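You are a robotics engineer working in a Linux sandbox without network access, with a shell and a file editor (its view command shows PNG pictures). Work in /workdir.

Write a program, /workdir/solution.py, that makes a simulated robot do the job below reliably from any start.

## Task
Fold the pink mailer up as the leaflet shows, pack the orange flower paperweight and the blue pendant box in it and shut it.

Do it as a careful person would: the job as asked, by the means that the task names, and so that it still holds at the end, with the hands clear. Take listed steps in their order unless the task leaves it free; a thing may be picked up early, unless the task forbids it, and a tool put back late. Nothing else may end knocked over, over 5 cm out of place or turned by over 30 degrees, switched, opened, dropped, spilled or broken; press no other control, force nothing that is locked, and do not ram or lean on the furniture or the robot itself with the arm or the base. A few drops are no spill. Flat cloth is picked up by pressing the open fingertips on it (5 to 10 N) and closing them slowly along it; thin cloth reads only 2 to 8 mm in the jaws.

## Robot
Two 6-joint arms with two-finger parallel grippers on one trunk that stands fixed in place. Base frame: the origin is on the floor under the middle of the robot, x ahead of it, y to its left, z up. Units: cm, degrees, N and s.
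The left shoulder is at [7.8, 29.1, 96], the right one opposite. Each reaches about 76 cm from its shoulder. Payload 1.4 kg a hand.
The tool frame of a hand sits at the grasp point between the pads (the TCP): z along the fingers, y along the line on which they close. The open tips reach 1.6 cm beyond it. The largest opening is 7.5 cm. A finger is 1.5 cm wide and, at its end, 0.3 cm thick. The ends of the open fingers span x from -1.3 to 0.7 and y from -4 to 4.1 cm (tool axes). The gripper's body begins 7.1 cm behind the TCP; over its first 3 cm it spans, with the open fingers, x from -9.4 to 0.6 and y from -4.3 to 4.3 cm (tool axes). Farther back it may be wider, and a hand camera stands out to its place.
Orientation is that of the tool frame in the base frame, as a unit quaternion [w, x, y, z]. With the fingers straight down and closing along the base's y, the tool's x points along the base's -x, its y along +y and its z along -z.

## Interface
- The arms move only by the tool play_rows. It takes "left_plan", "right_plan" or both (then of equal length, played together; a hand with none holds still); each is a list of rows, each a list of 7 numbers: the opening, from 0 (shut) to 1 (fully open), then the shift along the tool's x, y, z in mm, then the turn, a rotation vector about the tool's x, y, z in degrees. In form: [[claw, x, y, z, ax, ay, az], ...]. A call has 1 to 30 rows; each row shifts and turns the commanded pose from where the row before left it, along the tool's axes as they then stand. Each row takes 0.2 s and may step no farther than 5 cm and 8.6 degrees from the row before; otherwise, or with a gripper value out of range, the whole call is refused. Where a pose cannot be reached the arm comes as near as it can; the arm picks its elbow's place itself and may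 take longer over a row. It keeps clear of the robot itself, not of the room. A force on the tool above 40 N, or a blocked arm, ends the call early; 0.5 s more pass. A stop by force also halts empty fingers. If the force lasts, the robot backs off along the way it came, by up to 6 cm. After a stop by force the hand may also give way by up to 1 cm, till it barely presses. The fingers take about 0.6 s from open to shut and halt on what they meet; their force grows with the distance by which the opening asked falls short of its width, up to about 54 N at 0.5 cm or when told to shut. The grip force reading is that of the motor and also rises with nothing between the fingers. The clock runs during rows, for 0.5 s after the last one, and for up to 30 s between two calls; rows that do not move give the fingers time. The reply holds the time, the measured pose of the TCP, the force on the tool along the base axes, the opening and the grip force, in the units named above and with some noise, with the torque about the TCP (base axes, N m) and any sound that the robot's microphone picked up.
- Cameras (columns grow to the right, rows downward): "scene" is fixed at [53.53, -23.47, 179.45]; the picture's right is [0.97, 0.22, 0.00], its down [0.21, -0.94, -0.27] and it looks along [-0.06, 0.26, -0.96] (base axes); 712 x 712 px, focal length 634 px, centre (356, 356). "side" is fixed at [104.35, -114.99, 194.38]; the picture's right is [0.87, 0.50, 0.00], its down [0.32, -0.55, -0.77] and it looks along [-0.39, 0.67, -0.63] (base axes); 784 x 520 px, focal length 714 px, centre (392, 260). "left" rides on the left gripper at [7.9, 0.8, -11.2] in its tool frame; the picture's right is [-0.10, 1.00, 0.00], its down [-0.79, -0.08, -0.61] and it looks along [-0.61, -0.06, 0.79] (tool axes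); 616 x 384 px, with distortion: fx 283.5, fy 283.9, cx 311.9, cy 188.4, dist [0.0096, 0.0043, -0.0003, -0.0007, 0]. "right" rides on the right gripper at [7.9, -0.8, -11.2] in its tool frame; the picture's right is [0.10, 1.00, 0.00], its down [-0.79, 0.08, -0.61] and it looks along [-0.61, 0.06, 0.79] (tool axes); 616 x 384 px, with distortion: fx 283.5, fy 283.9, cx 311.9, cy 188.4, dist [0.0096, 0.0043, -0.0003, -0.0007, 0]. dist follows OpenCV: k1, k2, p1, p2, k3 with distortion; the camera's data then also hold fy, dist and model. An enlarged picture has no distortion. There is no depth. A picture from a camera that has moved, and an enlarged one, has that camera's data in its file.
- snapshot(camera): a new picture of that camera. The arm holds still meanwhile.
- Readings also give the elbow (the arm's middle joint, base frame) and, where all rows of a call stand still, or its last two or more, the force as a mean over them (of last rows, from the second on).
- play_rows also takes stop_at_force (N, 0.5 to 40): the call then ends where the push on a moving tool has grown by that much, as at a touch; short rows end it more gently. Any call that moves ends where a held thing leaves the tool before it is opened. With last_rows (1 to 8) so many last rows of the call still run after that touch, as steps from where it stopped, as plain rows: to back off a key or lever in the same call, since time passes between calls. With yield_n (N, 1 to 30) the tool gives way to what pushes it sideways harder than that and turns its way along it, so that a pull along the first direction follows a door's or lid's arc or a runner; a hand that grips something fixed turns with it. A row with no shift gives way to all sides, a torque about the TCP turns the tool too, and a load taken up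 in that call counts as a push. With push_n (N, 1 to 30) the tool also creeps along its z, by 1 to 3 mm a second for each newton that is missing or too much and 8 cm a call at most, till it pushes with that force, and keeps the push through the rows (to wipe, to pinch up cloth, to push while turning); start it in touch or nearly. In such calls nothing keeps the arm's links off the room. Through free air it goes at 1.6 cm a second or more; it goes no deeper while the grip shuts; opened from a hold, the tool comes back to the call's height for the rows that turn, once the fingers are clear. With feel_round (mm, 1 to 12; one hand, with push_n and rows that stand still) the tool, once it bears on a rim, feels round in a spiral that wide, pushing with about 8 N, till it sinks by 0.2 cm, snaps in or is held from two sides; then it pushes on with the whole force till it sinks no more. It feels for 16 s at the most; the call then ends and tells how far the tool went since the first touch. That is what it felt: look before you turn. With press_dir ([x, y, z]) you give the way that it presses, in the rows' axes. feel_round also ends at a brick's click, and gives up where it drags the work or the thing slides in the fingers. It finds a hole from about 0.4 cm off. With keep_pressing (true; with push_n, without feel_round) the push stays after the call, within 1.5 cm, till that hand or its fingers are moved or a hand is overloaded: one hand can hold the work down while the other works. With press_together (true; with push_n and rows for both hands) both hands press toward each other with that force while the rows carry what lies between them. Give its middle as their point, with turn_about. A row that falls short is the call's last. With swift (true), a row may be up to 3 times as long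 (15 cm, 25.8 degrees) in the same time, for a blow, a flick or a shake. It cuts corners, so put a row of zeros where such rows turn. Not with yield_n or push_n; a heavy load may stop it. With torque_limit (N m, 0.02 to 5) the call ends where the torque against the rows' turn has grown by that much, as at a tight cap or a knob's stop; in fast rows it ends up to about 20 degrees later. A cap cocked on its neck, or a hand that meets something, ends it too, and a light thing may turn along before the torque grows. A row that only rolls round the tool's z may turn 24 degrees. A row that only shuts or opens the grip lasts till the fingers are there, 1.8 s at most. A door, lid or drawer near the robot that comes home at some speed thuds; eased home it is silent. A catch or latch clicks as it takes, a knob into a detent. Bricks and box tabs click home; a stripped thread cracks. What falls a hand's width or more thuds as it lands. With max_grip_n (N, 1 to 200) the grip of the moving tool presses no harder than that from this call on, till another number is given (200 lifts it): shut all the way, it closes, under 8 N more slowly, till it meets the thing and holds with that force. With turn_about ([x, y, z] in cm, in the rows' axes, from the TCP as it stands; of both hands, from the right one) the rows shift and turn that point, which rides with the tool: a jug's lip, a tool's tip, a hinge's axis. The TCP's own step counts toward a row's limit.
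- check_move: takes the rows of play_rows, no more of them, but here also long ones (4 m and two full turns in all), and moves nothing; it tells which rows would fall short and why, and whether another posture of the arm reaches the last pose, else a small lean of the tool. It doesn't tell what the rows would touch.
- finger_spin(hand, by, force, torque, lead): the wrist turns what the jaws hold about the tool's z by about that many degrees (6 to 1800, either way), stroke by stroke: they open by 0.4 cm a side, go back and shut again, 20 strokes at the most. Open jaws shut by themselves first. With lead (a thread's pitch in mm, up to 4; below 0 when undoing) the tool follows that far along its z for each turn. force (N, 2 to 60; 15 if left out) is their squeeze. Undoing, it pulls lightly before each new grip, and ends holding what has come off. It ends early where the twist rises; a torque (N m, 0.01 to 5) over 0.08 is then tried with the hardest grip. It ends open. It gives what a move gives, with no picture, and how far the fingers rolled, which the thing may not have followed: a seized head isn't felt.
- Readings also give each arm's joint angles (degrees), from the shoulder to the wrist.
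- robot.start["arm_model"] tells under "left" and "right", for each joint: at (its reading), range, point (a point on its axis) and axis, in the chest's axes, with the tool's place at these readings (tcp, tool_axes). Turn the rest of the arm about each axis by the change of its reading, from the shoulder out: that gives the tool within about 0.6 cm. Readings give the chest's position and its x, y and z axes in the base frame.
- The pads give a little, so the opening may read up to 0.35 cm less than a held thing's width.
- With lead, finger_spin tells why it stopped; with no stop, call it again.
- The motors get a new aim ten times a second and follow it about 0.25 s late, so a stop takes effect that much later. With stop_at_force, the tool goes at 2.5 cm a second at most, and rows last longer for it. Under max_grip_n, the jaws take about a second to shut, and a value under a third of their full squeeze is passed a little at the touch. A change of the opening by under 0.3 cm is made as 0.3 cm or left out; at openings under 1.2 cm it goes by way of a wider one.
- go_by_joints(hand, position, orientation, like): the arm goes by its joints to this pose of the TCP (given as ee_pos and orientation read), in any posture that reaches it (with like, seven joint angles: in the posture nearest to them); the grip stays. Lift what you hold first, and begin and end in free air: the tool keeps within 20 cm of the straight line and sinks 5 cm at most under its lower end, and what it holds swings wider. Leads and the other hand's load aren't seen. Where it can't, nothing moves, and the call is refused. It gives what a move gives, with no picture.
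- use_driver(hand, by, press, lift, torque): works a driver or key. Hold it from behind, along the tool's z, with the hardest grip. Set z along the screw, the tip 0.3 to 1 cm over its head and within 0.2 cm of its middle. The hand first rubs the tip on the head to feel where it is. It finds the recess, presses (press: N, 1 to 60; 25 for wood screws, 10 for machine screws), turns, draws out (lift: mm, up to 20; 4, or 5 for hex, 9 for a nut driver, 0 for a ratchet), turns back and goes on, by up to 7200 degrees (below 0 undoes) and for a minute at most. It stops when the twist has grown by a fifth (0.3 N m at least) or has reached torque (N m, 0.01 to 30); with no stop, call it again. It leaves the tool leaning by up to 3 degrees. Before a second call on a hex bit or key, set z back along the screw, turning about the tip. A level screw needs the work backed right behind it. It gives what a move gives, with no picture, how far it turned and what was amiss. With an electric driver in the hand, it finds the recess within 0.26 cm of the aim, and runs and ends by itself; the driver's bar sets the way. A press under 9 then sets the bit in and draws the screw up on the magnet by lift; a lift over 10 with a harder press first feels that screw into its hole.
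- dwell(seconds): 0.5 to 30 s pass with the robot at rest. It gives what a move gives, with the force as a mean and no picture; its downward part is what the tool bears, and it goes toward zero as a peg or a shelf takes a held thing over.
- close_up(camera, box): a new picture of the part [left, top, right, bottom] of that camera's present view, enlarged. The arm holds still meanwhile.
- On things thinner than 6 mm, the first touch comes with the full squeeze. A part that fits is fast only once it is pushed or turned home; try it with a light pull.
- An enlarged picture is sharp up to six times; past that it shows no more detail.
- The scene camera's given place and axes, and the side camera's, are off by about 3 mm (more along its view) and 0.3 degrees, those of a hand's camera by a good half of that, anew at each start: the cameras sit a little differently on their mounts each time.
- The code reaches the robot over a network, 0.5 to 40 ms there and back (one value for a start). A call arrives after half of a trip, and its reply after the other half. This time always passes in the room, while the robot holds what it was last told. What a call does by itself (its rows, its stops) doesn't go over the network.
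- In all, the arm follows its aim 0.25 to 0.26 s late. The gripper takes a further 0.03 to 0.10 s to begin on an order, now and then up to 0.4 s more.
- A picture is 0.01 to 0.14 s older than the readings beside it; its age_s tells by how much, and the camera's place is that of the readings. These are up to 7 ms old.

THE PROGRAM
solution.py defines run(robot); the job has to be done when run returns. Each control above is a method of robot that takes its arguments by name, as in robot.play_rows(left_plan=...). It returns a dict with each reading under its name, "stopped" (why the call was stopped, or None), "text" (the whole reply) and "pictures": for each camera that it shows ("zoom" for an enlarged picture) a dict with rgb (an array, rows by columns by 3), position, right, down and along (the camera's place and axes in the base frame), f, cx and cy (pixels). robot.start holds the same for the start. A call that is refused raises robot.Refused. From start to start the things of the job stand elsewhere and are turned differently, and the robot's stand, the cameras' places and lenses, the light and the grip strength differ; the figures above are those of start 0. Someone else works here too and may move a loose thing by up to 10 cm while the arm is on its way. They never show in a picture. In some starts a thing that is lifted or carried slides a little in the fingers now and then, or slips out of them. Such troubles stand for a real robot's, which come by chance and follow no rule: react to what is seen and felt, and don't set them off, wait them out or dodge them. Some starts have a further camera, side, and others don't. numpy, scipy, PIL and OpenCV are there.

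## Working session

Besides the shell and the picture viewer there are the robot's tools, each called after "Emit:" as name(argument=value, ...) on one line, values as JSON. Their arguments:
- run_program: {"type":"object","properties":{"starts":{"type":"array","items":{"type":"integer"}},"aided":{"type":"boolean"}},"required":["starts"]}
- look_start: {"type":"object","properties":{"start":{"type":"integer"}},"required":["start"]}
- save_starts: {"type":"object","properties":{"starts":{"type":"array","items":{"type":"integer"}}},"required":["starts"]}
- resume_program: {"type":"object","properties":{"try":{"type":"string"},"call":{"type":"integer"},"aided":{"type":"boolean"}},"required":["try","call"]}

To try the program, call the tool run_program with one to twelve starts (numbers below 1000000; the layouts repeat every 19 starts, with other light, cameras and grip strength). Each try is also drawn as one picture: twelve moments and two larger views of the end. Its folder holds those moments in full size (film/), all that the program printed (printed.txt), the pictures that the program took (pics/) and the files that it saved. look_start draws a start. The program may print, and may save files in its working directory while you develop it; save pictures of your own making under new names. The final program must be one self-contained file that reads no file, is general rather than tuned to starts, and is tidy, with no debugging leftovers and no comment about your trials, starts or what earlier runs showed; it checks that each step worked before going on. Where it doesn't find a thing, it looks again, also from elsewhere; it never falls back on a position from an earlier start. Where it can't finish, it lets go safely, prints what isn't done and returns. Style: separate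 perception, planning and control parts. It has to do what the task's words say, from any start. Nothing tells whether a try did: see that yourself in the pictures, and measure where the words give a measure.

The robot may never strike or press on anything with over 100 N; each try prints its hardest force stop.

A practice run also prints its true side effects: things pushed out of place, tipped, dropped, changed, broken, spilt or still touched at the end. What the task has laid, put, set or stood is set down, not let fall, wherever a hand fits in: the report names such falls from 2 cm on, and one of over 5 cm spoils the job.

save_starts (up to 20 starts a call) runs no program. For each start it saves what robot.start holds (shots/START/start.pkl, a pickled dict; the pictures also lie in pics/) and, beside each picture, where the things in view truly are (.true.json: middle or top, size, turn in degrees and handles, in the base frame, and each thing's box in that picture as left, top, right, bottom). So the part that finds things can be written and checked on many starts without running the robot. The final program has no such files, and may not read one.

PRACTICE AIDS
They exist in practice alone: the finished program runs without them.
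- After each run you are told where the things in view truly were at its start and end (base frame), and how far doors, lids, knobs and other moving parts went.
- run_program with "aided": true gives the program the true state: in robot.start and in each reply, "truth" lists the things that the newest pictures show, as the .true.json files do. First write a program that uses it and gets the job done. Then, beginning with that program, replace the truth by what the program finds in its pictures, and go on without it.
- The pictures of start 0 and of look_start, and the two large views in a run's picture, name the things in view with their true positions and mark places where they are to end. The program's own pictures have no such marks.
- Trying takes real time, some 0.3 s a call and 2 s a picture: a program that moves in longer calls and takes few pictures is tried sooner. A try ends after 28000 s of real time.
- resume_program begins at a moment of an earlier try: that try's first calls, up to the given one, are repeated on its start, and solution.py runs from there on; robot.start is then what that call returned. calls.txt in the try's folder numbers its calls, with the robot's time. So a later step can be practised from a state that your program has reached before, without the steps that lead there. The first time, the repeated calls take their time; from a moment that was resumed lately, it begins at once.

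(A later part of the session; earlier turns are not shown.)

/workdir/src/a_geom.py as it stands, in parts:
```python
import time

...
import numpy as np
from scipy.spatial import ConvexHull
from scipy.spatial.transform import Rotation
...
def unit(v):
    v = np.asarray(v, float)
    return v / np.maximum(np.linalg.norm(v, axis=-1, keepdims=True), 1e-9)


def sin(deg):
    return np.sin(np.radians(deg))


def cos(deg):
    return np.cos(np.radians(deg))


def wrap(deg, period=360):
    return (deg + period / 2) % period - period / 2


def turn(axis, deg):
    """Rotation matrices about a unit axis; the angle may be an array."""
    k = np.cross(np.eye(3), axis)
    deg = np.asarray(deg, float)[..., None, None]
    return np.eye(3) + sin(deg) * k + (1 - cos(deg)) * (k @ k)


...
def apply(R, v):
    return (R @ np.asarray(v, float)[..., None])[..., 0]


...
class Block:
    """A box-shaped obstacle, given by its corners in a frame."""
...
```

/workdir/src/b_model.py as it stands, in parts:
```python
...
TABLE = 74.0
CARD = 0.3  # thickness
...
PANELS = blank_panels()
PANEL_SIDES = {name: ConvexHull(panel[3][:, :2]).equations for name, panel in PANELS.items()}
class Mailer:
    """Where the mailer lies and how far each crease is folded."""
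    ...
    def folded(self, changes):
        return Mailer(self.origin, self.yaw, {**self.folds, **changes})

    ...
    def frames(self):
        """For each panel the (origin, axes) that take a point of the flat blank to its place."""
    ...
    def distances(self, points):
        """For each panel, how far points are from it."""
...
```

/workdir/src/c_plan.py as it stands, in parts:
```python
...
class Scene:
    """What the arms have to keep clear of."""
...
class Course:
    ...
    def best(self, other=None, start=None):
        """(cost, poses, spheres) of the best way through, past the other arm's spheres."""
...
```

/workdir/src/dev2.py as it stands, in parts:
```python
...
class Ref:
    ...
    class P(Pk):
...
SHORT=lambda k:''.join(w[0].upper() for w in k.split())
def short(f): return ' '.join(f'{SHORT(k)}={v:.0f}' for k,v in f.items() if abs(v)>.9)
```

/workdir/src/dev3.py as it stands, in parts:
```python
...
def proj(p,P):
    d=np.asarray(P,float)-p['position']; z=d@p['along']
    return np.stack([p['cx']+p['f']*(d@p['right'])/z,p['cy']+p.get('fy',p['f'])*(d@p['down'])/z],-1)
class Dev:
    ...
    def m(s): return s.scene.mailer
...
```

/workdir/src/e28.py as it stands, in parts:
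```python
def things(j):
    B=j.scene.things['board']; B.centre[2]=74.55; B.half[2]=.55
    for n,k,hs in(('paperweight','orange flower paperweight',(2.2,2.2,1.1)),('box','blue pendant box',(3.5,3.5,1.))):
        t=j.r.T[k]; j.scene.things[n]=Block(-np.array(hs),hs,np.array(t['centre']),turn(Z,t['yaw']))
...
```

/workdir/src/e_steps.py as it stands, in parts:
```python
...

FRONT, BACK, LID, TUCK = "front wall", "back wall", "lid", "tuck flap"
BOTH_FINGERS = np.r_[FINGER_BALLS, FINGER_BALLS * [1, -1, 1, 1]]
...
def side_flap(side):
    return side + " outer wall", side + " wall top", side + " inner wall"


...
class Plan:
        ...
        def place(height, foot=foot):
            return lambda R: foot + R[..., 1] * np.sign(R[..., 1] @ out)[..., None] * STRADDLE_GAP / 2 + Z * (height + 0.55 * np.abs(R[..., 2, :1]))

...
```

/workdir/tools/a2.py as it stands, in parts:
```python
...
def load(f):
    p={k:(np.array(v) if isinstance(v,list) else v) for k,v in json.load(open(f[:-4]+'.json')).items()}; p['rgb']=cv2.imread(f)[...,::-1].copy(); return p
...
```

```bash
cd /workdir && cat > src/b_sight.py <<'E'


# ============================================================================ perception: pictures


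class View:
    """A picture without distortion or colour cast, and the camera that took it."""

    def __init__(self, picture):
        self.eye = np.array(picture["position"], float)
        self.axes = np.array([picture["right"], picture["down"], picture["along"]], float).T
        self.f, self.centre, rgb = picture["f"], np.array([picture["cx"], picture["cy"]], float), picture["rgb"]
        if "dist" in picture:
            matrix = lambda fy: np.array([[self.f, 0, picture["cx"]], [0, fy, picture["cy"]], [0, 0, 1]])
            rgb = cv2.undistort(rgb, matrix(picture["fy"]), np.array(picture["dist"]), None, matrix(self.f))
        rgb = cv2.GaussianBlur(rgb.astype(np.float32), (0, 0), 0.7) + 1
        some = rgb[::4, ::4].reshape(-1, 3)
        greys = some[(some.min(1) > 0.8 * some.max(1)) & (some.max(1) > 0.6 * np.percentile(some.max(1), 90))]
        rgb /= np.median(greys, 0) if len(greys) > 100 else np.percentile(some, 90)
        self.red, self.green, self.blue = np.moveaxis(rgb, -1, 0)
        self.bright, self.size = rgb.max(-1), np.array(rgb.shape[1::-1])
        self.vivid = 1 - rgb.min(-1) / self.bright
        warm, cool = 1 - self.green / self.red, (self.blue - self.green) / self.red
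        self.pink = np.clip((warm + 1.2 * np.minimum(cool, 0) - 3 * np.maximum(cool - 0.17, 0) - 0.04) / 0.16, 0, 1)
        dark = opened((self.bright < 0.5) & (self.pink < 0.5) & (self.vivid < 0.25) | (self.bright < 0.12), 7)
        self.hidden = cv2.dilate(dark.astype(np.uint8), np.ones((5, 5))).astype(np.float32)

    def moved(self, pivot, shift, twist):
        """The same picture, with the camera turned about a point and shifted."""
        view = copy.copy(self)
        view.eye, view.axes = pivot + shift + twist @ (self.eye - pivot), twist @ self.axes
        return view

    def depth(self, points):
        return (points - self.eye) @ self.axes[:, 2]

    def project(self, points):
        local = (points - self.eye) @ self.axes
        return self.centre + self.f * local[..., :2] / np.maximum(local[..., 2:], 0.1)

    def on_level(self, pixels, height):
        """The points at a height that are seen at these pixels."""
        flat = (np.asarray(pixels, float) - self.centre) / self.f
        rays = np.concatenate([flat, np.ones_like(flat[..., :1])], -1) @ self.axes.T
        return self.eye + rays * (height - self.eye[2]) / np.minimum(rays[..., 2:], -0.05)

    def read(self, layer, pixels, outside=0.0):
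        """A layer's values at a table of pixels."""
        return cv2.remap(np.float32(layer), np.float32(pixels), None, cv2.INTER_LINEAR, borderValue=outside)


def opened(mask, width):
    disc = cv2.getStructuringElement(cv2.MORPH_ELLIPSE, (width, width))
    return cv2.morphologyEx(mask.astype(np.uint8), cv2.MORPH_OPEN, disc) > 0


def patches(mask, least=30):
    """The pixels of each connected patch of a mask, the largest first."""
    _, labels, stats, _ = cv2.connectedComponentsWithStats(mask.astype(np.uint8))
    return [np.argwhere(labels == k)[:, ::-1] for k in 1 + np.argsort(-stats[1:, 4])[:20] if stats[k, 4] >= least]


# ============================================================================ perception: the mailer


def rim_samples():
    """Points along the rims of both faces of all panels: their panels, places on the blank, and directions."""
    samples = []
    for k, (_, _, _, outline) in enumerate(PANELS.values()):
        for a, b in zip(outline, np.roll(outline, -1, 0)):
            count = max(1, round(np.linalg.norm(b - a) / 0.6))
            samples += [(k, a + (n + 0.5) / count * (b - a) + face * CARD / 2 * Z, unit(b - a)) for n in range(count) for face in (1, -1)]
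    return [np.array(column) for column in zip(*samples)]


def slab(name):
    """The planes that bound a panel, and which of them look pink: the faces and creases do, the cut edges don't."""
    hull = ConvexHull(PANELS[name][3][:, :2])
    outside = hull.points[hull.simplices].mean(1) + 0.1 * hull.equations[:, :2]
    creases = np.any([(outside @ sides[:, :2].T + sides[:, 2]).max(1) < 0 for sides in PANEL_SIDES.values()], 0)
    return np.r_[np.insert(hull.equations, 2, 0, 1), [[0, 0, 1, -CARD / 2], [0, 0, -1, -CARD / 2]]], np.r_[creases, True, True]


RIM_PANELS, RIM_POINTS, RIM_WAYS = rim_samples()
SLABS = {name: slab(name) for name in PANELS}


def rim_points(mailer, which):
    origins, axes = (np.array(part)[RIM_PANELS[which]] for part in zip(*mailer.frames().values()))
    return origins + apply(axes, RIM_POINTS[which]), apply(axes, RIM_WAYS[which])


def cast_rays(mailer, eye, targets):
    """How far each ray from an eye through a target gets, and whether it ends on pink."""
    rays = unit(targets - eye)
    reach, pink = np.full(len(rays), np.inf), np.zeros(len(rays), bool)
    for name, (origin, axes) in mailer.frames().items():
        planes, coloured = SLABS[name]
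        rate = rays @ axes @ planes[:, :3].T + 1e-12
        crossing = -((eye - origin) @ axes @ planes[:, :3].T + planes[:, 3]) / rate
        entries = np.where(rate < 0, crossing, 0)
        entry = entries.max(1)
        hit = (entry < np.where(rate > 0, crossing, np.inf).min(1)) & (entry < reach)
        reach[hit], pink[hit] = entry[hit], coloured[entries[hit].argmax(1)]
    return reach, pink


class Edges:
    """The borders of pink that a view should show of the mailer, each matched with one within reach in the picture."""

    def __init__(self, mailer, view, reach, panels=PANELS):
        which = np.flatnonzero(np.isin(RIM_PANELS, [list(PANELS).index(name) for name in panels]))
        points, ways = rim_points(mailer, which)
        across, margin = unit(np.cross(ways, points - view.eye)), max(reach / 3, 0.07)
        (near, pink), (far, other) = (cast_rays(mailer, view.eye, points + s * margin * across) for s in (1, -1))
        shown = (pink != other) & (np.minimum(near, far) > np.linalg.norm(points - view.eye, axis=1) - 0.5 - 3 * margin)
        steps = np.linspace(-1, 1, 25) * (reach + 2 * margin)
        lines = view.project(points[:, None] + steps[:, None] * (np.where(pink, -1, 1)[:, None] * across)[:, None])
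        shown &= (view.depth(points) > 4) & (view.read(view.hidden, lines, 1).max(1) < 0.5)
        profile, span = view.read(view.pink, lines)[shown], max(1, round(12 * margin / (reach + 2 * margin)))
        fall = profile[:, :-2 * span] - profile[:, 2 * span:]
        middles = steps[span:-span]
        peak = (fall - 0.2 * (middles / reach) ** 2).argmax(1)
        self.strength = fall[np.arange(len(fall)), peak]
        weights = np.maximum(fall - 0.4 * self.strength[:, None], 1e-6) * (np.abs(middles - middles[peak, None]) < 1.5 * margin)
        self.offsets = weights @ middles / weights.sum(1)
        pixels_per_cm = (lines[shown, 13] - lines[shown, 11]) / (steps[13] - steps[11])
        self.found = lines[shown, 12] + self.offsets[:, None] * pixels_per_cm
        normals = unit(view.project(points + 0.05 * ways) - view.project(points))[shown, ::-1] * [1, -1]
        self.gauge = normals * view.depth(points[shown])[:, None] / view.f
        self.which, self.reach = which[shown], reach

    def misses(self, mailer, view):
        """How far the matched borders lie from those of a mailer, in cm."""
        return ((view.project(rim_points(mailer, self.which)[0]) - self.found) * self.gauge).sum(1)

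    @property
    def matches(self):
        return np.clip(self.strength / 0.5, 0, 1) * np.exp(-((self.offsets / self.reach) ** 2))


def adjust(model, spreads, reaches, start=None):
    """The values for which a model, which gives pairs of mailer and view, fits the pictures; spreads say how far from zero they are likely."""
    x, spreads = np.zeros(len(spreads)) if start is None else start.copy(), np.array(spreads, float)
    for reach in reaches:
        edges = [Edges(mailer, view, reach) for mailer, view in model(x)]
        misses = lambda x: np.concatenate([e.misses(*pair) for e, pair in zip(edges, model(x))])
        miss, trust = misses(x), np.concatenate([np.clip(e.strength / 0.4 - 0.5, 0, 1) for e in edges])
        slopes = np.array([(misses(x + 0.01 * step) - miss) / 0.01 for step in np.diag(spreads)]).T
        scale, change = max(reach / 4, 0.06), np.zeros(len(x))
        for wide in (3, 2, 1, 1, 1):
            weights = trust / ((wide * scale) ** 2 + (miss + slopes @ change) ** 2) / 4
            change = -np.linalg.solve(slopes.T * weights @ slopes + np.eye(len(x)), slopes.T * weights @ miss + x / spreads)
        x += change * spreads
    return x


def search_mailer(view, mailer, turns):
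    """The place, anywhere in a view, at which the mailer's shape covers the pink best."""
    cell, count = 0.4, 170
    pink = view.pink - 0.4 * (1 - view.pink) * (1 - view.hidden)
    reach = np.linspace(-1, 1, 2 * count + 1) * count * cell
    seen = view.read(pink, view.project(mailer.origin + reach[:, None, None] * Y + reach[:, None] * X))
    options = []
    for angle in turns:
        turned, shape = Mailer(mailer.origin, mailer.yaw + angle, mailer.folds), np.zeros((count + 1, count + 1), np.float32)
        for name, (origin, axes) in turned.frames().items():
            shadow = view.on_level(view.project(origin + PANELS[name][3] @ axes.T), TABLE) - mailer.origin
            cv2.fillPoly(shape, [np.int32(8 * (shadow[:, :2] / cell + count / 2))], 1, shift=3)
        shape -= 0.5 * (cv2.dilate(shape, np.ones((5, 5))) - shape)
        _, score, _, corner = cv2.minMaxLoc(cv2.matchTemplate(seen, shape, cv2.TM_CCORR))
        options.append((score, angle, corner))
    _, angle, corner = max(options)
    return Mailer(mailer.origin[:2] + (np.array(corner) - count / 2) * cell, mailer.yaw + angle, mailer.folds)


def carried_by(panel):
    """A panel and all that hang on it."""
    return [panel] + [name for child, (parent, *_) in PANELS.items() if parent == panel for name in carried_by(child)]


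def fit_mailer(views, mailer, doubtful=()):
    """The mailer as views show it, from a guess that may be far out at the folds of the doubtful panels."""
    shifted = lambda x: Mailer(mailer.origin[:2] + x[:2], mailer.yaw + x[2], {
        name: fold + change for (name, fold), change in zip(mailer.folds.items(), np.r_[0, x[3:], np.zeros(len(PANELS))])})
    model = lambda x: [(shifted(x), view) for view in views]
    mailer = shifted(adjust(model, [1, 1, 3], (1, 0.7, 0.45, 0.3)))
    for panel in doubtful:
        def likeness(angle):
            matches = np.concatenate([Edges(mailer.folded({panel: angle}), view, 0.25, carried_by(panel)).matches for view in views])
            return (matches - 0.35).sum() - abs(angle - mailer.folds[panel]) / 20
        step = 2 if panel in ("back wall", "lid") else 4
        mailer = mailer.folded({panel: max(np.arange(0, 121, step), key=likeness)})
    spreads = [0.5, 0.5, 2] + [6 if name in doubtful else 2.5 for name in PANELS][1:]
    return shifted(adjust(model, spreads, (0.6, 0.45, 0.3, 0.2, 0.2)))


def agreement(view, mailer, reach=0.3):
    """The share of the mailer's borders that a view shows in their places, and their number."""
    matches = Edges(mailer, view, reach).matches
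    return matches.sum() / (len(matches) + 5), len(matches)
E
sed -i 's/^import time$/import copy/' src/a_geom.py
cat > tools/lib.py <<'E'
"""from lib import * : library without the experiment"""
import sys,types,json,pickle,glob,os,time,re
mod=types.ModuleType('sol'); sys.modules['sol']=mod; G=mod.__dict__
for f in 'a_geom b_model b_sight b_things c_plan e_steps d_ctrl f_skills g_job dev2'.split():
    p=f'/workdir/src/{f}.py'
    if os.path.exists(p): exec(compile(open(p).read(),p,'exec'),G)
globals().update({k:v for k,v in G.items() if not k.startswith('__')})
def pic(path):
    d=json.load(open(path[:-4]+'.json')); d['rgb']=cv2.imread(path)[...,::-1].copy(); return d
def draw(path,view,m,size=712):
    im=cv2.imread(path); k=size/im.shape[1]; im=cv2.resize(im,None,fx=k,fy=k); e=Edges(m,view,.3)
    for p,w in zip(view.project(rim_points(m,e.which)[0]),e.matches): cv2.circle(im,tuple(np.int32(np.round(p*k*4))),4,(0,255,0) if w>.5 else (255,0,0),-1,cv2.LINE_AA,2)
    return im
def sheet(ims,cols,out='/workdir/pics/m.png'):
    H=max(i.shape[0] for i in ims);W=max(i.shape[1] for i in ims); o=np.zeros((H*((len(ims)-1)//cols+1),W*cols,3),np.uint8)
    for k,i in enumerate(ims): o[k//cols*H:,k%cols*W:][:i.shape[0],:i.shape[1]]=i
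    cv2.imwrite(out,o)
def marked(run,name):
    n,T,_=pickle.loads(zlib.decompress(open(f'/workdir/runs/{run}/mark_{name}.pkl','rb').read())); m=T['pink mailer']
    return Mailer(m['centre'],m['yaw'],{k:t['now'] for k,t in T.items() if 'now' in t})
E
cat > /tmp/t.py <<'E'
import sys; sys.path.insert(0,'/workdir/tools')
from lib import *
cases=[('065','LFW',69,FRONT),('065','FW',96,FRONT),('065','LLBE',121,'left back ear'),('065','K88',158,BACK),('065','LRIW',184,'right inner wall'),('066','RFE',233,'right front ear'),('066','RBE',282,'right back ear'),('070','RR',356,BACK),('070','RL',426,LID),('075','TRLW',499,'right lid wing'),('077','TT',557,TUCK),('080','SH',604,LID)]
ims=[]; rng=np.random.default_rng(1)
for r,name,n,panel in cases:
    path=f'/workdir/runs/{r}_start9/pics/{n:03d}_zoom.png'; v=View(pic(path)); t=marked(r+'_start9',name)
    g=Mailer(t.origin+rng.normal(0,4,3),t.yaw+rng.normal(0,5),{k:a+rng.normal(0,2)*(a>5) for k,a in t.folds.items()}); g.folds[panel]+=rng.normal(0,8); t0=time.time()
    g=search_mailer(v,g,range(-20,21,2)); t1=time.time(); m=fit_mailer([v],g,[panel])
    print(name,'search',(g.origin-t.origin)[:2],round(g.yaw-t.yaw,1),'fit',(m.origin-t.origin)[:2],round(m.yaw-t.yaw,1),SHORT(panel),round(t.folds[panel]),round(m.folds[panel]),'err',short({k:m.folds[k]-t.folds[k] for k in PANELS if abs(m.folds[k]-t.folds[k])>2}),np.round(agreement(v,m),2),round(t1-t0,1),round(time.time()-t1,1))
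    ims.append(draw(path,v,m,500))
sheet(ims,4)
E
timeout 300 python3 /tmp/t.py
```

```text
LFW search [0.18 0.09] -0.5 fit [0.13 0.1 ] 0.1 FW 19 11 err FW=-8 RFE=2 LFE=2 [  0.83 554.  ] 0.1 0.4
FW search [-0.02  0.03] 0.6 fit [0.14 0.07] 0.2 FW 88 88 err LOW=2 [  0.92 476.  ] 0.1 0.4
LLBE search [0.01 0.38] -0.5 fit [0.15 0.08] 0.3 LBE 14 18 err LBE=4 LOW=2 [  0.9 508. ] 0.1 0.4
K88 search [0.14 0.24] 1.3 fit [0.12 0.11] 0.5 BW 44 44 err LBE=-2 [  0.91 343.  ] 0.1 0.7
LRIW search [0.18 0.27] -0.7 fit [0.13 0.14] 0.0 RIW 19 17 err RIW=-3 LOW=3 LIW=-3 [  0.91 357.  ] 0.1 0.4
RFE search [0.05 0.18] 0.3 fit [0.12 0.12] 0.2 RFE 88 88 err LOW=2 [  0.9 378. ] 0.1 0.4
RBE search [-0.02 -0.09] -0.2 fit [0.08 0.09] -0.2 RBE 88 89 err LOW=2 [  0.92 432.  ] 0.1 0.4
RR search [0.44 0.11] 0.8 fit [0.11 0.16] 0.1 BW 90 90 err RWT=4 [  0.91 296.  ] 0.1 0.7
RL search [0.5  0.11] 0.6 fit [-0.03  0.13] 0.2 L -1 1 err RFE=-2 RWT=-3 LFE=2 LIW=-3 [  0.93 179.  ] 0.1 0.6
TRLW search [0.19 0.14] 0.1 fit [0.14 0.2 ] 0.5 RLW 63 62 err RFE=4 [  0.89 165.  ] 0.1 0.4
TT search [0.03 0.21] 1.3 fit [0.02 0.19] 0.5 TF 50 66 err BW=-3 TF=16 RIW=-4 LBE=-3 LIW=-2 [  0.85 144.  ] 0.1 0.4
SH search [0.01 0.38] 1.0 fit [0.12 0.21] -0.3 L 91 84 err L=-8 LWT=-2 LLW=-4 [  0.86 116.  ] 0.1 0.6
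```

View /workdir/pics/m.png

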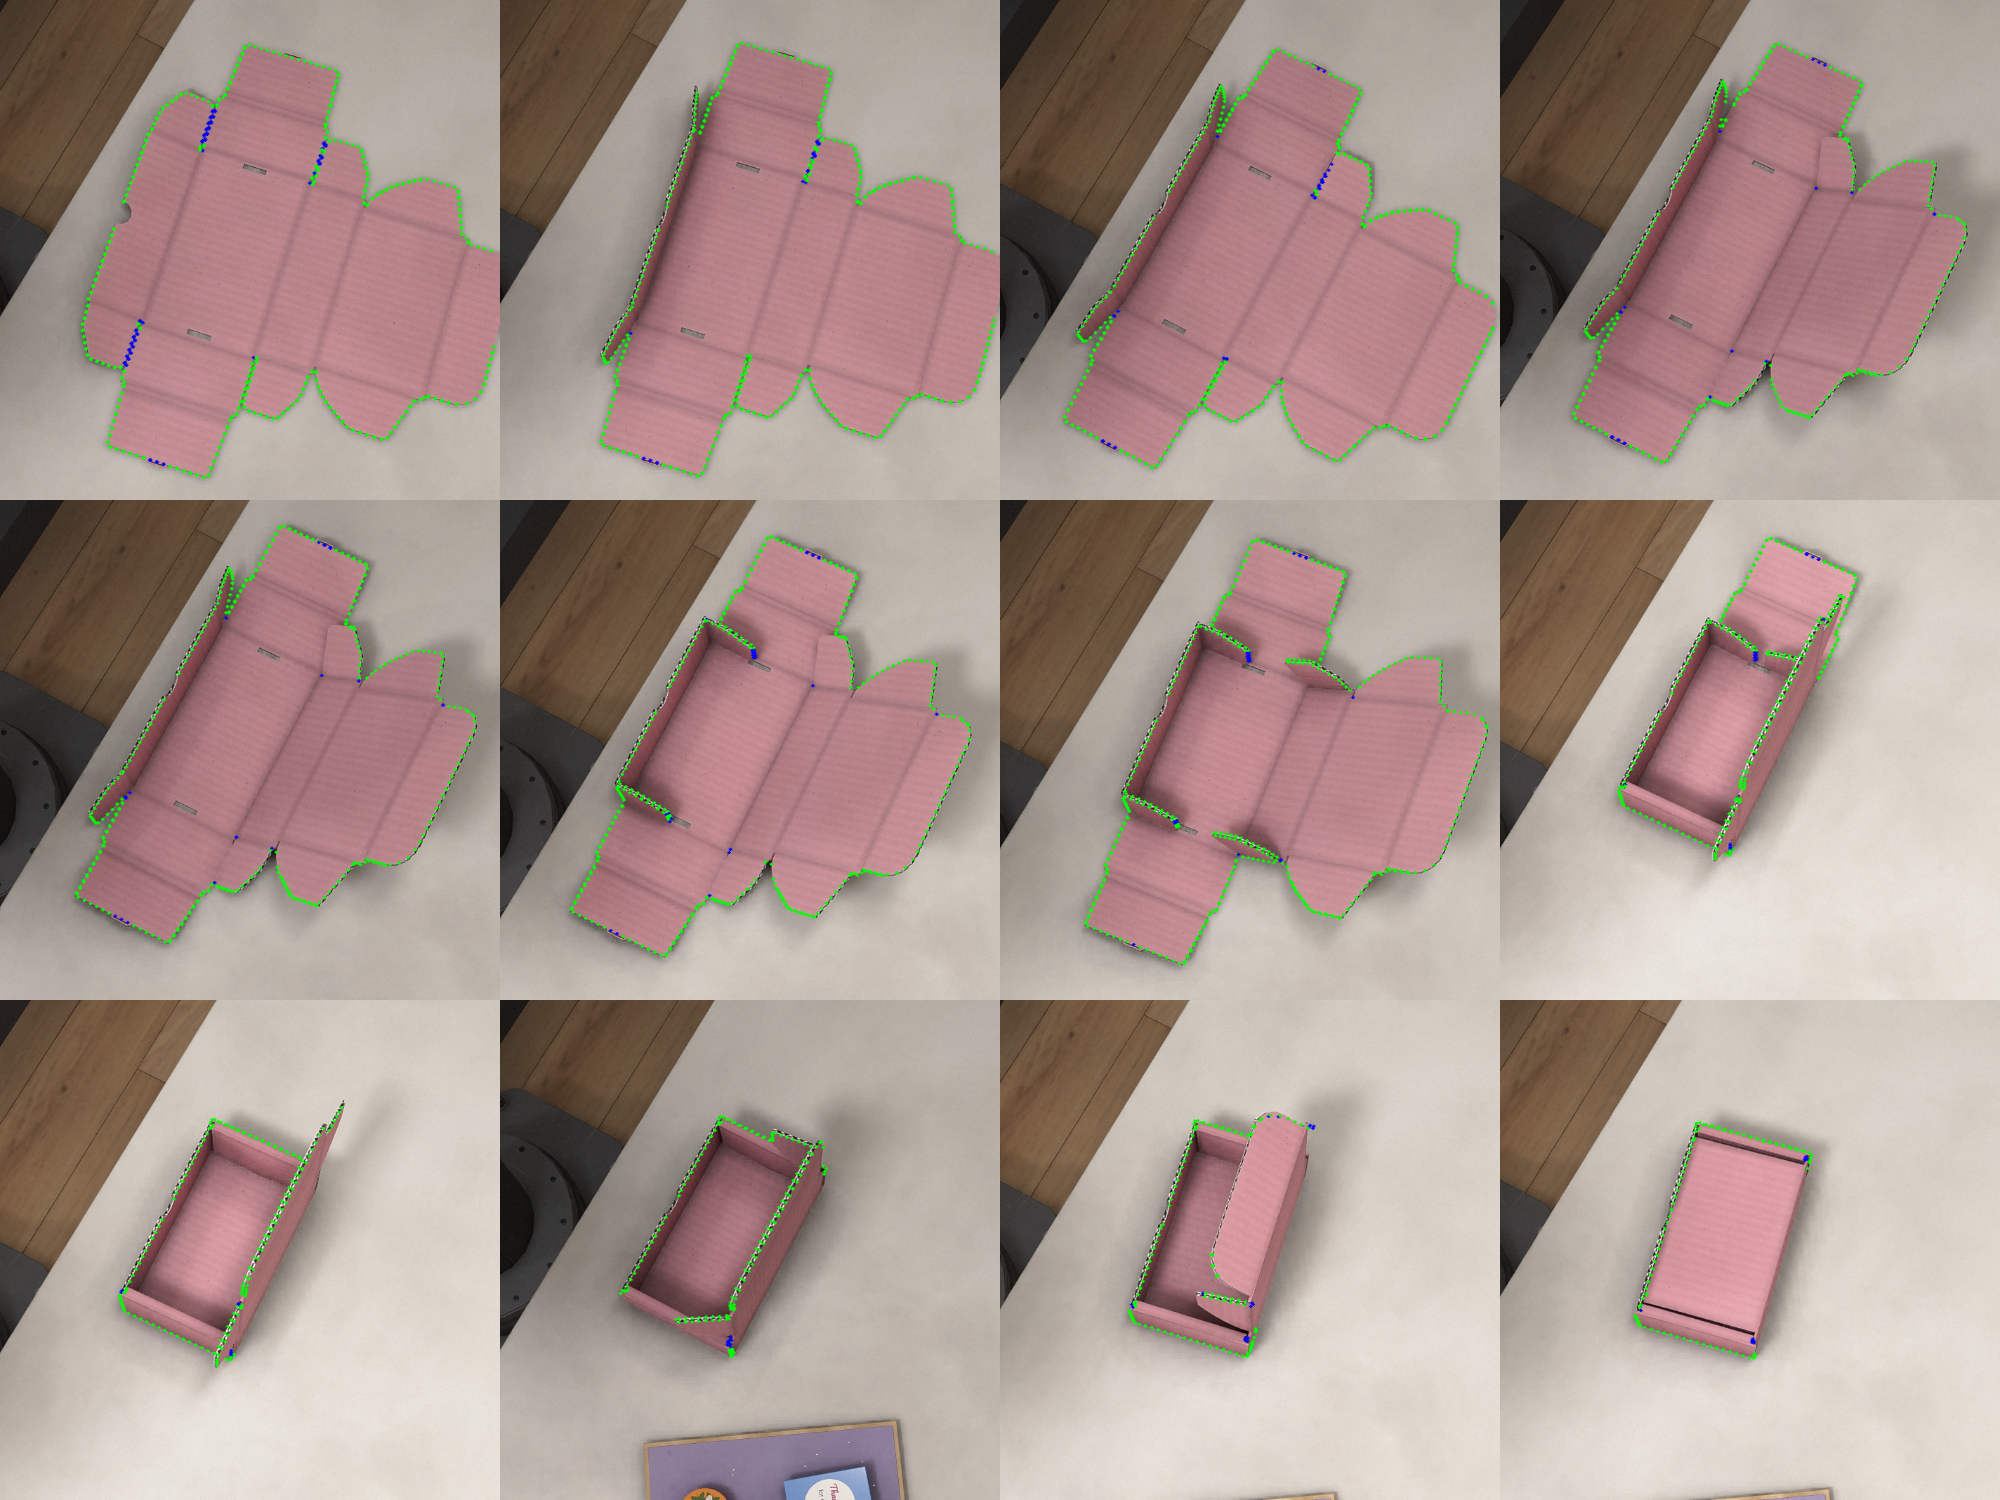

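```bash
cd /workdir && cat > src/b_things.py <<'E'


# ============================================================================ perception: the other things

WEIGHT, BOX = "orange flower paperweight", "blue pendant box"
BOARD_HALF, BOARD_HEIGHT = (11, 6.5), 1.1
SHAPES = {  # outline and height
    "board": (np.array([(1, 1), (-1, 1), (-1, -1), (1, -1)]) * BOARD_HALF, BOARD_HEIGHT),
    BOX: (np.array([(1, 1), (-1, 1), (-1, -1), (1, -1)]) * [2.5, 3.5], 2.0),
    WEIGHT: (2.2 * np.array([(cos(a), sin(a)) for a in range(0, 360, 15)]), 2.2),
}
LEAFLET_SLANT = 30
DRAWINGS = np.array([(10.1, 5.5), (-10.3, 5.3)] + [(x, 14.3) for x in (-15.3, -5.2, 4.9)] + [(x, 21.9) for x in (-15.3, -5.2, 4.9, 15)])


class Thing:
    """An upright prism, and the middle of its foot."""

    def __init__(self, name, foot, yaw):
        self.name, self.foot, self.yaw, self.axes = name, np.array(foot, float), yaw, turn(Z, yaw)
        self.outline, self.height = SHAPES[name]

    def corners(self):
        return self.foot + np.array([(x, y, z) for x, y in self.outline for z in (0, self.height)]) @ self.axes.T

    def block(self):
        return Block([*self.outline.min(0), 0], [*self.outline.max(0), self.height], self.foot, self.axes)


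def fit_thing(view, name, pixels, level):
    """The thing on a level whose outline fits a patch best, and by how many cm it misses."""
    ways = np.array([(cos(a), sin(a)) for a in range(0, 360, 10)]).T
    middle = view.on_level((pixels.min(0) + pixels.max(0)) / 2, level + SHAPES[name][1] / 2)
    extent, scale = (pixels @ ways).max(0), view.depth(middle) / view.f
    thing = lambda x: Thing(name, (x[0], x[1], level), x[2])
    misses = lambda x: ((view.project(thing(x).corners()) @ ways).max(0) - extent) * scale
    best = min((least_squares(misses, [*middle[:2], yaw], loss="soft_l1", f_scale=0.15) for yaw in (0, 45, 90, 135)), key=lambda fit: fit.cost)
    return thing(best.x), np.abs(best.fun).mean()


def purple(view):
    return (view.blue > 1.2 * view.green) & (view.red > 0.97 * view.green) & (view.blue > 1.08 * view.red)


def find_board(view):
    for pixels in patches(opened(purple(view), 3))[:1]:
        felt = view.on_level(pixels, TABLE + BOARD_HEIGHT)[:, :2]
        middle, (length, width), yaw = cv2.minAreaRect(np.float32(felt))
        if min(length, width) > 9:
            return Thing("board", (*middle, TABLE), yaw + 90 * (width > length))
    return None


def find_item(view, name, levels):
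    """The paperweight or the box, or None; levels gives the height of what carries a thing at a place."""
    red, green, blue = view.red, view.green, view.blue
    if name == WEIGHT:
        colour = mask = (red > 1.5 * green) & (green > 1.25 * blue) & (red > 3 * blue) & (red > 0.4)
    else:  # glare may turn its top white, which then shows against the board
        colour = (blue > 1.3 * red) & (green > 1.12 * red) & (blue > 0.25)
        felt = np.zeros(colour.shape, np.uint8)
        for pixels in patches(opened(purple(view), 3))[:1]:
            cv2.fillConvexPoly(felt, cv2.convexHull(pixels), 1)
        mask = colour | (felt > 0) & (green > 0.85 * blue) & (green > 0.97 * red) & (green > 0.9)
    fits = []
    for pixels in patches(cv2.morphologyEx(opened(mask, 2).astype(np.uint8), cv2.MORPH_CLOSE, np.ones((7, 7))))[:5]:
        if colour[pixels[:, 1], pixels[:, 0]].sum() > 15:
            fits.append(fit_thing(view, name, cv2.convexHull(pixels)[:, 0], levels(view.on_level(pixels.mean(0), TABLE + 2))))
    thing, miss = min(fits, key=lambda fit: fit[1], default=(None, 9))
    return thing if miss < 0.4 else None


def find_leaflet(view, mailer):
    """The leaflet's stand as an obstacle, or None; it is known by the places of its drawings."""
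    drawings = [pixels.mean(0) for pixels in patches(opened(view.pink > 0.25, 5), 60)]
    drawings = np.array([spot for spot in drawings if min(mailer.distances(view.on_level(spot, TABLE)).values()) > 1])
    slant, options = turn(X, -LEAFLET_SLANT), [(3.0, None, None)]
    for spot in drawings[:4]:
        for yaw in range(-180, 180):
            axes = turn(Z, yaw) @ slant
            layout = np.insert(DRAWINGS, 1, 0, 1) @ axes.T
            foot = view.on_level(spot, TABLE + layout[0, 2]) - layout[0]
            misses = np.linalg.norm(view.project(foot + layout)[:, None] - drawings, axis=-1).min(1) * view.depth(foot) / view.f
            options.append((np.minimum(misses[1:], 4).mean(), foot, axes))
    _, foot, axes = min(options, key=lambda option: option[0])
    return None if foot is None else Block((-21, 0, 0), (21, 25, 31), foot, axes)


class Tabletop:
    """How far each place is from anything that a view doesn't show to be table."""

    def __init__(self, view):
        places = np.array([[(x, y, TABLE) for y in range(-70, 71)] for x in range(101)], float)
        floor = (view.vivid > 0.2) & (view.green > 1.1 * view.blue) | (view.bright < 0.4) & (view.vivid < 0.2)
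        off = opened(view.read(floor, view.project(places), 1) > 0.5, 3)
        _, labels, stats, _ = cv2.connectedComponentsWithStats(off.astype(np.uint8))
        self.room = cv2.distanceTransform(np.uint8(~off | (stats[labels, 4] < 100)), cv2.DIST_L2, 5)

    def margin(self, points):
        x, y = np.clip(np.round(points[..., :2] + [0, 70]), 0, [100, 140]).astype(int).T
        return self.room[x, y]
E
sed -i 's/^from scipy.spatial import ConvexHull/from scipy.optimize import least_squares\nfrom scipy.spatial import ConvexHull/' src/a_geom.py
sed -i 's/dark = opened((self.bright < 0.5)/dark = opened((self.bright < 0.42)/' src/b_sight.py
cat > /tmp/t.py <<'E'
import sys; sys.path.insert(0,'/workdir/tools')
from lib import *
ims=[]; L={}
for s in range(19):
    path=f'/workdir/shots/{s}/pics/000_scene.png'; v=View(pic(path)); T={}
    for c in ('left','right','side','scene'):
        d=json.load(open(path.replace('scene',c)[:-4]+'.true.json')); T.update({t['name']:t for t in (d if isinstance(d,list) else d['things'])})
    t0=time.time(); m=fit_mailer([v],search_mailer(v,Mailer((40,5),0),range(-180,180,3))); t=T['pink mailer']
    out=f"{s} M {t['centre'][:2]} {t['yaw']} err {(m.origin-t['centre'])[:2]} {wrap(m.yaw-t['yaw']):.1f} {np.round(agreement(v,m),2)}"
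    b=find_board(v); lf=find_leaflet(v,m); top=Tabletop(v); th={}
    for n in (WEIGHT,BOX):
        i=find_item(v,n,lambda p:TABLE+1.1); t=T.get(n); out+=f" | {t and t['centre'][:2]} {t and t['yaw']} "+(f"err {(i.foot-t['centre'])[:2]} {wrap(i.yaw-t['yaw'],180)*(n==BOX):.0f}" if i else 'NONE')
        if t: th[n]=Thing(n,(*t['centre'][:2],75.1),t['yaw'])
    print(out,round(time.time()-t0,1))
    S=3.3; P=np.array([[(100-r/S,60-c/S,TABLE) for c in range(396)] for r in range(330)]); im=cv2.remap(cv2.imread(path),np.float32(v.project(P)),None,1)
    px=lambda p:np.int32(np.c_[60-p[:,1],100-p[:,0]]*S); im[top.margin(P.reshape(-1,3)).reshape(330,396)<1]//=3
    for x in [b]+list(th.values()):
        if x: cv2.polylines(im,[px(x.corners()[::2])],1,(0,255,0))
    if lf: cv2.polylines(im,[px(lf.centre+(np.array([(-1,-1,-1),(1,-1,-1),(1,-1,1),(-1,-1,1)])*lf.half)@lf.axes.T)],1,(0,0,255),2)
    cv2.drawMarker(im,tuple(px(np.array([[42,14.]]))[0]),(255,0,0)); cv2.line(im,(0,276),(396,276),(0,255,255)); cv2.putText(im,str(s),(5,20),0,.7,(0,255,255),2); ims.append(im)
    L[s]=(m.origin,m.yaw,b and (b.foot,b.yaw),lf and lf.__dict__,top.room,{n:(x.foot,x.yaw) for n,x in th.items()})
sheet(ims,5); pickle.dump(L,open('/workdir/pics/layouts.pkl','wb'))
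E
timeout 300 python3 /tmp/t.py
```

```text
0 M [39.1, 13.8] -58.0 err [-0.36 -0.23] -0.1 [  0.71 530.  ] | [53.4, -9.9] -124.0 NONE | [62.1, -15.8] -119.0 err [-0.25 -0.17] -1 1.0
1 M [38.4, 5.9] -64.0 err [-0.05 -0.12] 0.0 [  0.78 478.  ] | [62.3, -12.0] -70.0 NONE | [72.1, -8.4] -65.0 err [-0.02  0.05] -0 1.0
2 M [32.1, 16.1] -15.0 err [0.51 1.33] 0.7 [  0.66 383.  ] | [55.0, -10.1] -26.0 NONE | [59.6, -0.7] -21.0 err [0.83 1.42] 1 1.0
3 M [41.2, 17.9] -63.0 err [0.5  0.04] 0.7 [  0.55 434.  ] | [43.4, -19.4] -81.0 NONE | [53.8, -17.8] -76.0 err [ 0.68 -0.27] -0 1.0
4 M [33.0, 10.8] -62.0 err [-0.45 -0.22] -0.7 [  0.51 454.  ] | [59.1, -12.7] 30.0 NONE | [53.8, -3.6] 35.0 err [ 0.14 -0.14] 0 1.1
5 M [34.5, 20.2] -128.0 err [0.61 0.18] 0.6 [  0.61 593.  ] | [35.7, -9.7] -130.0 NONE | [43.7, -16.4] -125.0 err [0.71 0.1 ] -0 0.9
6 M [38.7, 16.0] -102.0 err [-0.16  0.44] -0.7 [  0.65 580.  ] | [47.7, -12.1] 88.0 NONE | [37.2, -11.8] 93.0 err [-0.22  0.4 ] 1 0.9
7 M [48.6, 22.3] -105.0 err [0.26 0.02] 0.3 [  0.76 572.  ] | [45.6, -13.9] -130.0 NONE | [53.6, -20.6] -125.0 err [ 0.5  -0.14] -0 0.9
8 M [32.8, 13.3] -72.0 err [-0.39  0.56] -0.6 [  0.75 476.  ] | [60.9, -16.5] 2.0 NONE | [60.5, -6.0] 7.0 err [-0.27  0.4 ] 0 1.0
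9 M [41.8, 21.4] -86.0 err [0.05 0.06] 0.3 [  0.77 497.  ] | [52.8, -17.4] -56.0 NONE | [61.5, -11.5] -51.0 err [0.24 0.11] -1 1.0
10 M [26.6, -7.8] -60.0 err [0.1 0.6] 0.6 [  0.73 359.  ] | [35.5, -51.9] 17.0 NONE | [32.5, -41.9] 22.0 err [0.22 0.48] -0 1.0
11 M [31.3, 11.8] -20.0 err [-0.82 -0.15] -0.1 [  0.64 450.  ] | [57.3, -14.4] 30.0 NONE | [52.1, -5.3] 35.0 err [-0.62  0.08] 0 1.0
12 M [32.3, 10.8] -57.0 err [0.12 0.61] 0.3 [  0.59 429.  ] | [54.6, -11.0] -41.0 NONE | [61.6, -3.1] -36.0 err [0.5  0.61] 0 1.0
13 M [37.1, 20.0] -64.0 err [0.34 0.51] -0.3 [  0.56 566.  ] | [38.8, -13.4] -178.0 NONE | [39.1, -23.9] -173.0 NONE 0.8
14 M [22.6, 9.7] -50.0 err [ 0.03 -0.63] -0.2 [  0.64 340.  ] | [57.6, 11.7] 161.0 NONE | [54.2, 1.8] 166.0 err [-0.15 -0.45] -1 1.0
15 M [30.5, 13.3] -18.0 err [ 0.06 -0.28] 0.1 [  0.69 413.  ] | [49.9, -14.7] 39.0 NONE | [43.3, -6.6] 44.0 err [ 0.1  -0.21] -0 0.9
16 M [27.0, 10.5] -46.0 err [ 0.09 -0.26] 0.3 [  0.7 343. ] | [55.2, -23.0] -17.0 NONE | [58.3, -13.0] -12.0 err [0.12 0.08] 0 1.0
17 M [38.3, 10.7] -7.0 err [-0.21 -1.07] -0.0 [  0.67 388.  ] | [60.4, -5.4] 138.0 NONE | [53.4, -13.3] 143.0 err [-0.22 -0.93] -1 1.0
18 M [46.5, 23.8] -114.0 err [-0.53 -0.24] -0.1 [  0.76 490.  ] | [49.0, -13.9] -143.0 NONE | [55.3, -22.3] -138.0 err [-0.2  -0.37] -1 0.9
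```

View /workdir/pics/m.png

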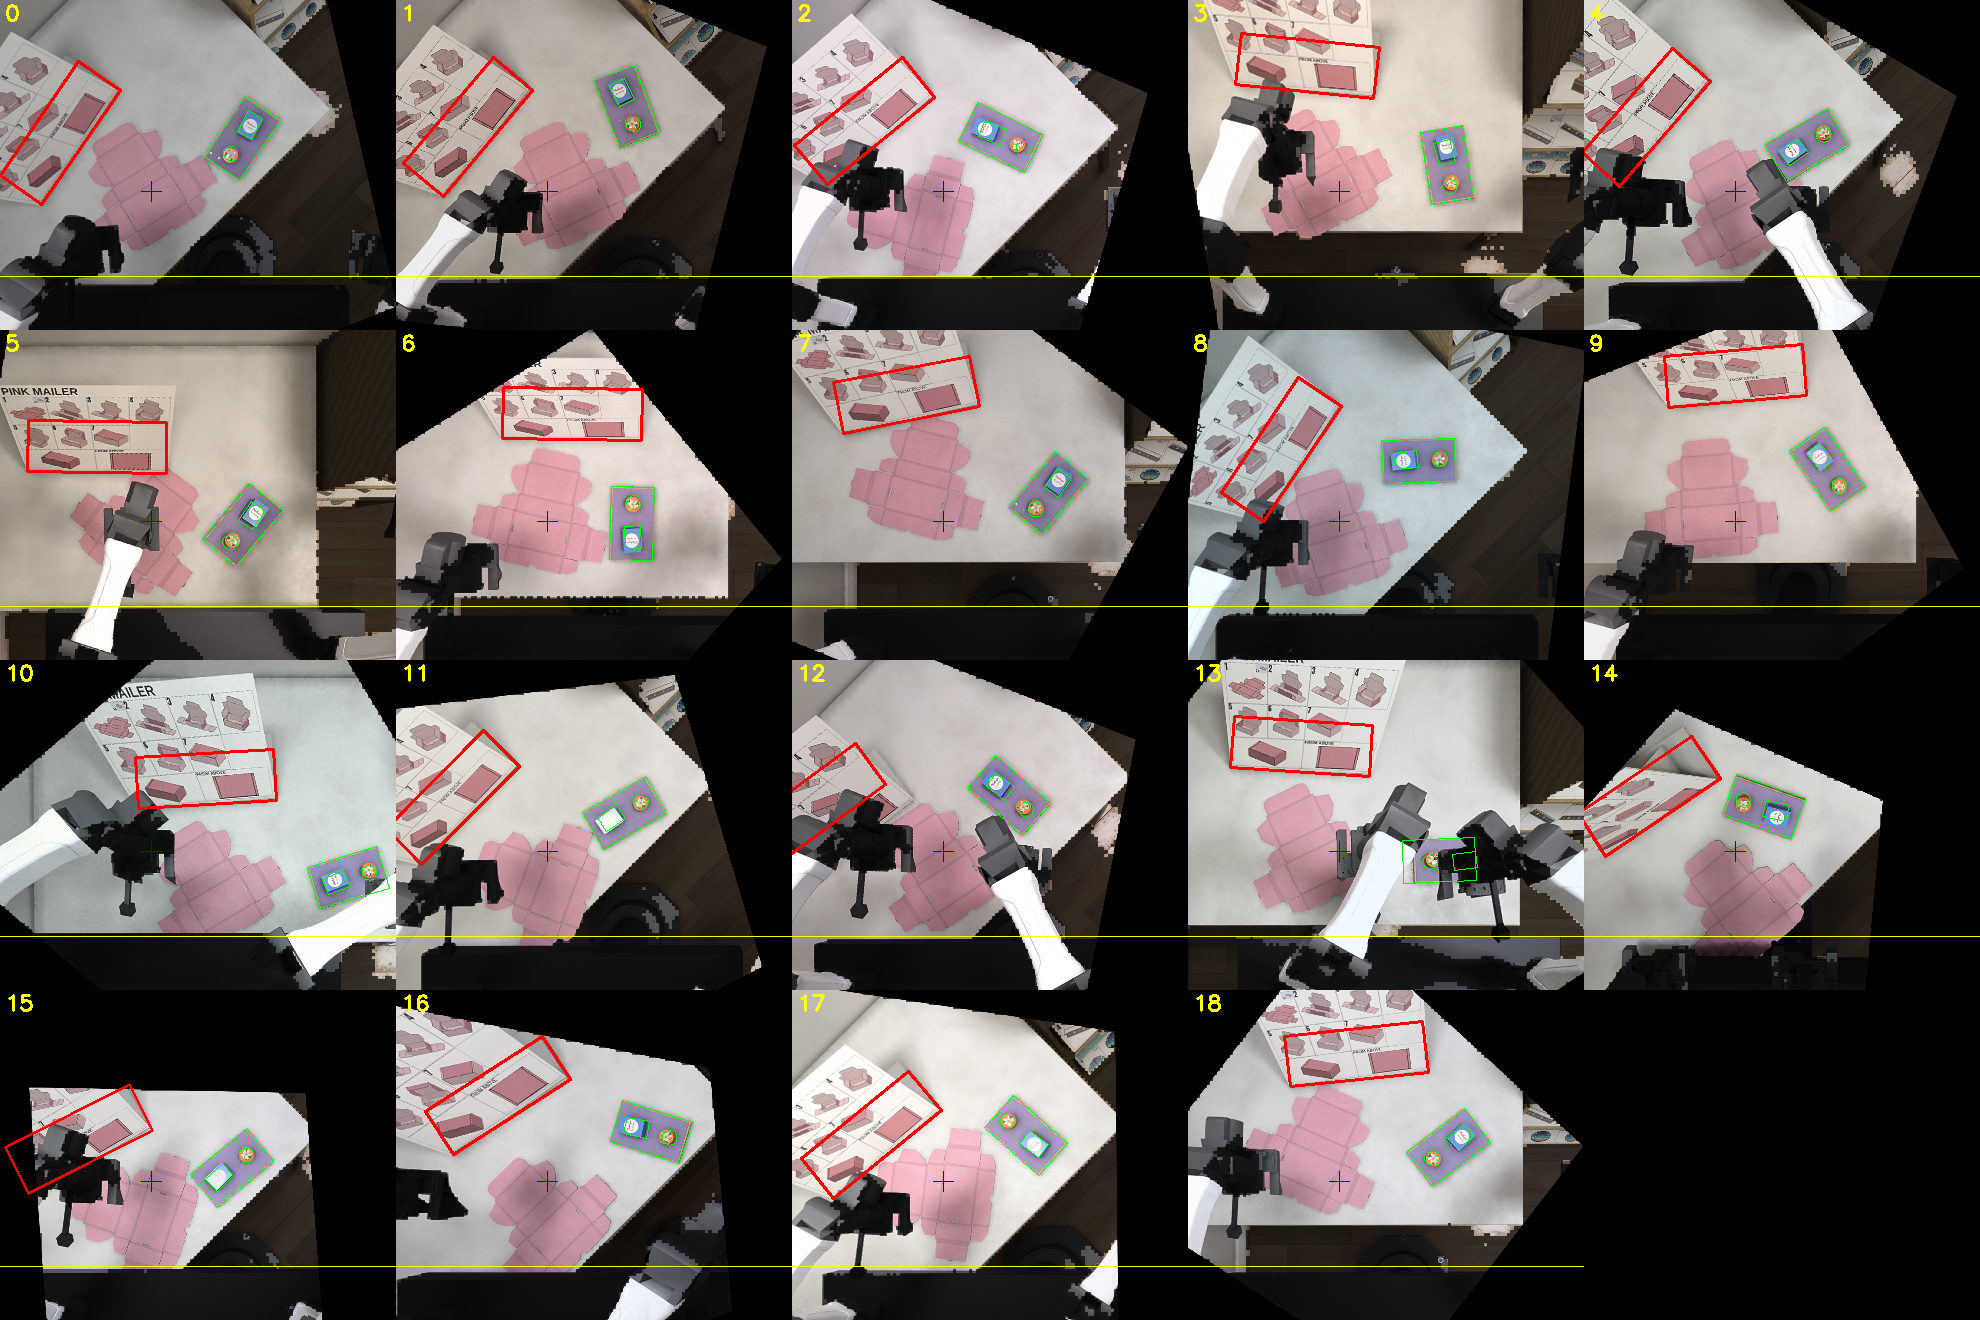

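```bash
cd /workdir && cat > tools/maps.py <<'E'
import os; os.environ['OMP_NUM_THREADS']=os.environ['OPENBLAS_NUM_THREADS']='1'
import sys; sys.path.insert(0,'/workdir/tools')
from lib import *
def both(k,v): return {'left '+k:v,'right '+k:v}
S={}; f={}
S['liftF']=(dict(f),plan_lift_edge,FRONT,42); f[FRONT]=17
S['sweepF']=(dict(f),plan_front_wall,157); f[FRONT]=88
S['liftLE']=(dict(f),plan_lift_edge,'left back ear',36); f['left back ear']=14
S['K52']=(dict(f),plan_back_wall,'left back ear',52); f.update({'left back ear':28,BACK:24})
S['K88']=(dict(f),plan_back_wall,'left back ear',88); f[BACK]=43
S['liftLI']=(dict(f),plan_lift_edge,'left inner wall',40); f.update(both('inner wall',18))
S['LFE']=(dict(f),plan_ear,'left front ear',152); f.update(both('front ear',89)); f['left back ear']=14
S['LBE']=(dict(f),plan_ear,'left back ear',152); f.update(both('back ear',89)); f[BACK]=38
S['R1']=(dict(f),plan_side,'right'); f.update({BACK:90,**dict(zip(side_flap('right'),(90,80,100)))})
S['L2']=(dict(f),plan_side,'left'); f.update(zip(side_flap('left'),(90,80,100)))
S['turnLW']=(dict(f),plan_turn_wing,'left lid wing',108); f['left lid wing']=62
S['sqLW']=(dict(f),plan_squeeze_wing,'left lid wing'); f.update(both('lid wing',90))
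S['turnT']=(dict(f),plan_turn_tuck_flap,90); f[TUCK]=50
S['sqT']=(dict(f),plan_squeeze_tuck_flap); f.update({TUCK:82,LID:35})
S['shut']=(dict(f),plan_shut)
XS,YS,AS=(32,36,40,44,48),range(-24,25,6),range(-150,-29,15)
def one(k):
    f,fn,*a=S[k]; t=time.time()
    C=np.array([[[fn(Scene(Mailer((x,y),w,f),{}),*a).cost for w in AS] for y in YS] for x in XS]); np.save(f'/workdir/pics/map_{k}.npy',C); print(k,round((time.time()-t)/C.size,2),flush=True)
def show(k,C=None):
    C=np.load(f'/workdir/pics/map_{k}.npy') if C is None else C; print(k,'(blocks y=-24..24; chars yaw -150..-30; .=>90)')
    for i,x in enumerate(XS): print(x,' '.join(''.join('.' if c>=90 else str(int(c//10)) for c in r) for r in C[i]))
if __name__=='__main__':
    import multiprocessing as mp
    with mp.Pool(2) as p: p.map(one,sys.argv[1:] or list(S),1)
E
nohup python3 tools/maps.py > /tmp/maps.log 2>&1 &
cat > /tmp/t.py <<'E'
import sys; sys.path.insert(0,'/workdir/tools')
from lib import *
ims=[]
for s in range(19):
    path=f'/workdir/shots/{s}/pics/000_scene.png'; v=View(pic(path)); d=json.load(open(path[:-4]+'.true.json')); T={t['name']:t for t in (d if isinstance(d,list) else d['things'])}
    if WEIGHT not in T: continue
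    c=np.int32(v.project(np.array(T[WEIGHT]['centre']))); sl=np.s_[max(c[1]-30,0):c[1]+30,c[0]-30:c[0]+30]; r,g,b=v.red[sl],v.green[sl],v.blue[sl]; m=(r>1.25*g)&(g>1.1*b)
    if s%3==0: print(s,np.percentile((r/g)[m],[20,50,80]),np.percentile((g/b)[m],[20,50,80]),np.percentile(r[m],[20,50,80]))
    ims.append(cv2.resize(cv2.imread(path)[sl],(180,180)))
sheet(ims,10)
E
timeout 300 python3 /tmp/t.py
```

```text
0 [1.28 1.35 1.4 ] [1.18 1.26 1.37] [1.14 1.25 1.3 ]
3 [1.38 1.44 1.52] [1.33 1.57 1.85] [0.97 1.09 1.16]
6 [1.35 1.41 1.46] [1.33 1.55 1.78] [1.03 1.14 1.19]
9 [1.37 1.44 1.5 ] [1.36 1.67 1.98] [0.98 1.09 1.14]
12 [1.42 1.51 1.58] [1.39 1.73 2.11] [0.92 1.07 1.14]
15 [1.37 1.46 1.49] [1.41 1.76 2.  ] [0.92 1.02 1.06]
18 [1.38 1.44 1.5 ] [1.36 1.63 1.9 ] [0.94 1.06 1.11]
```

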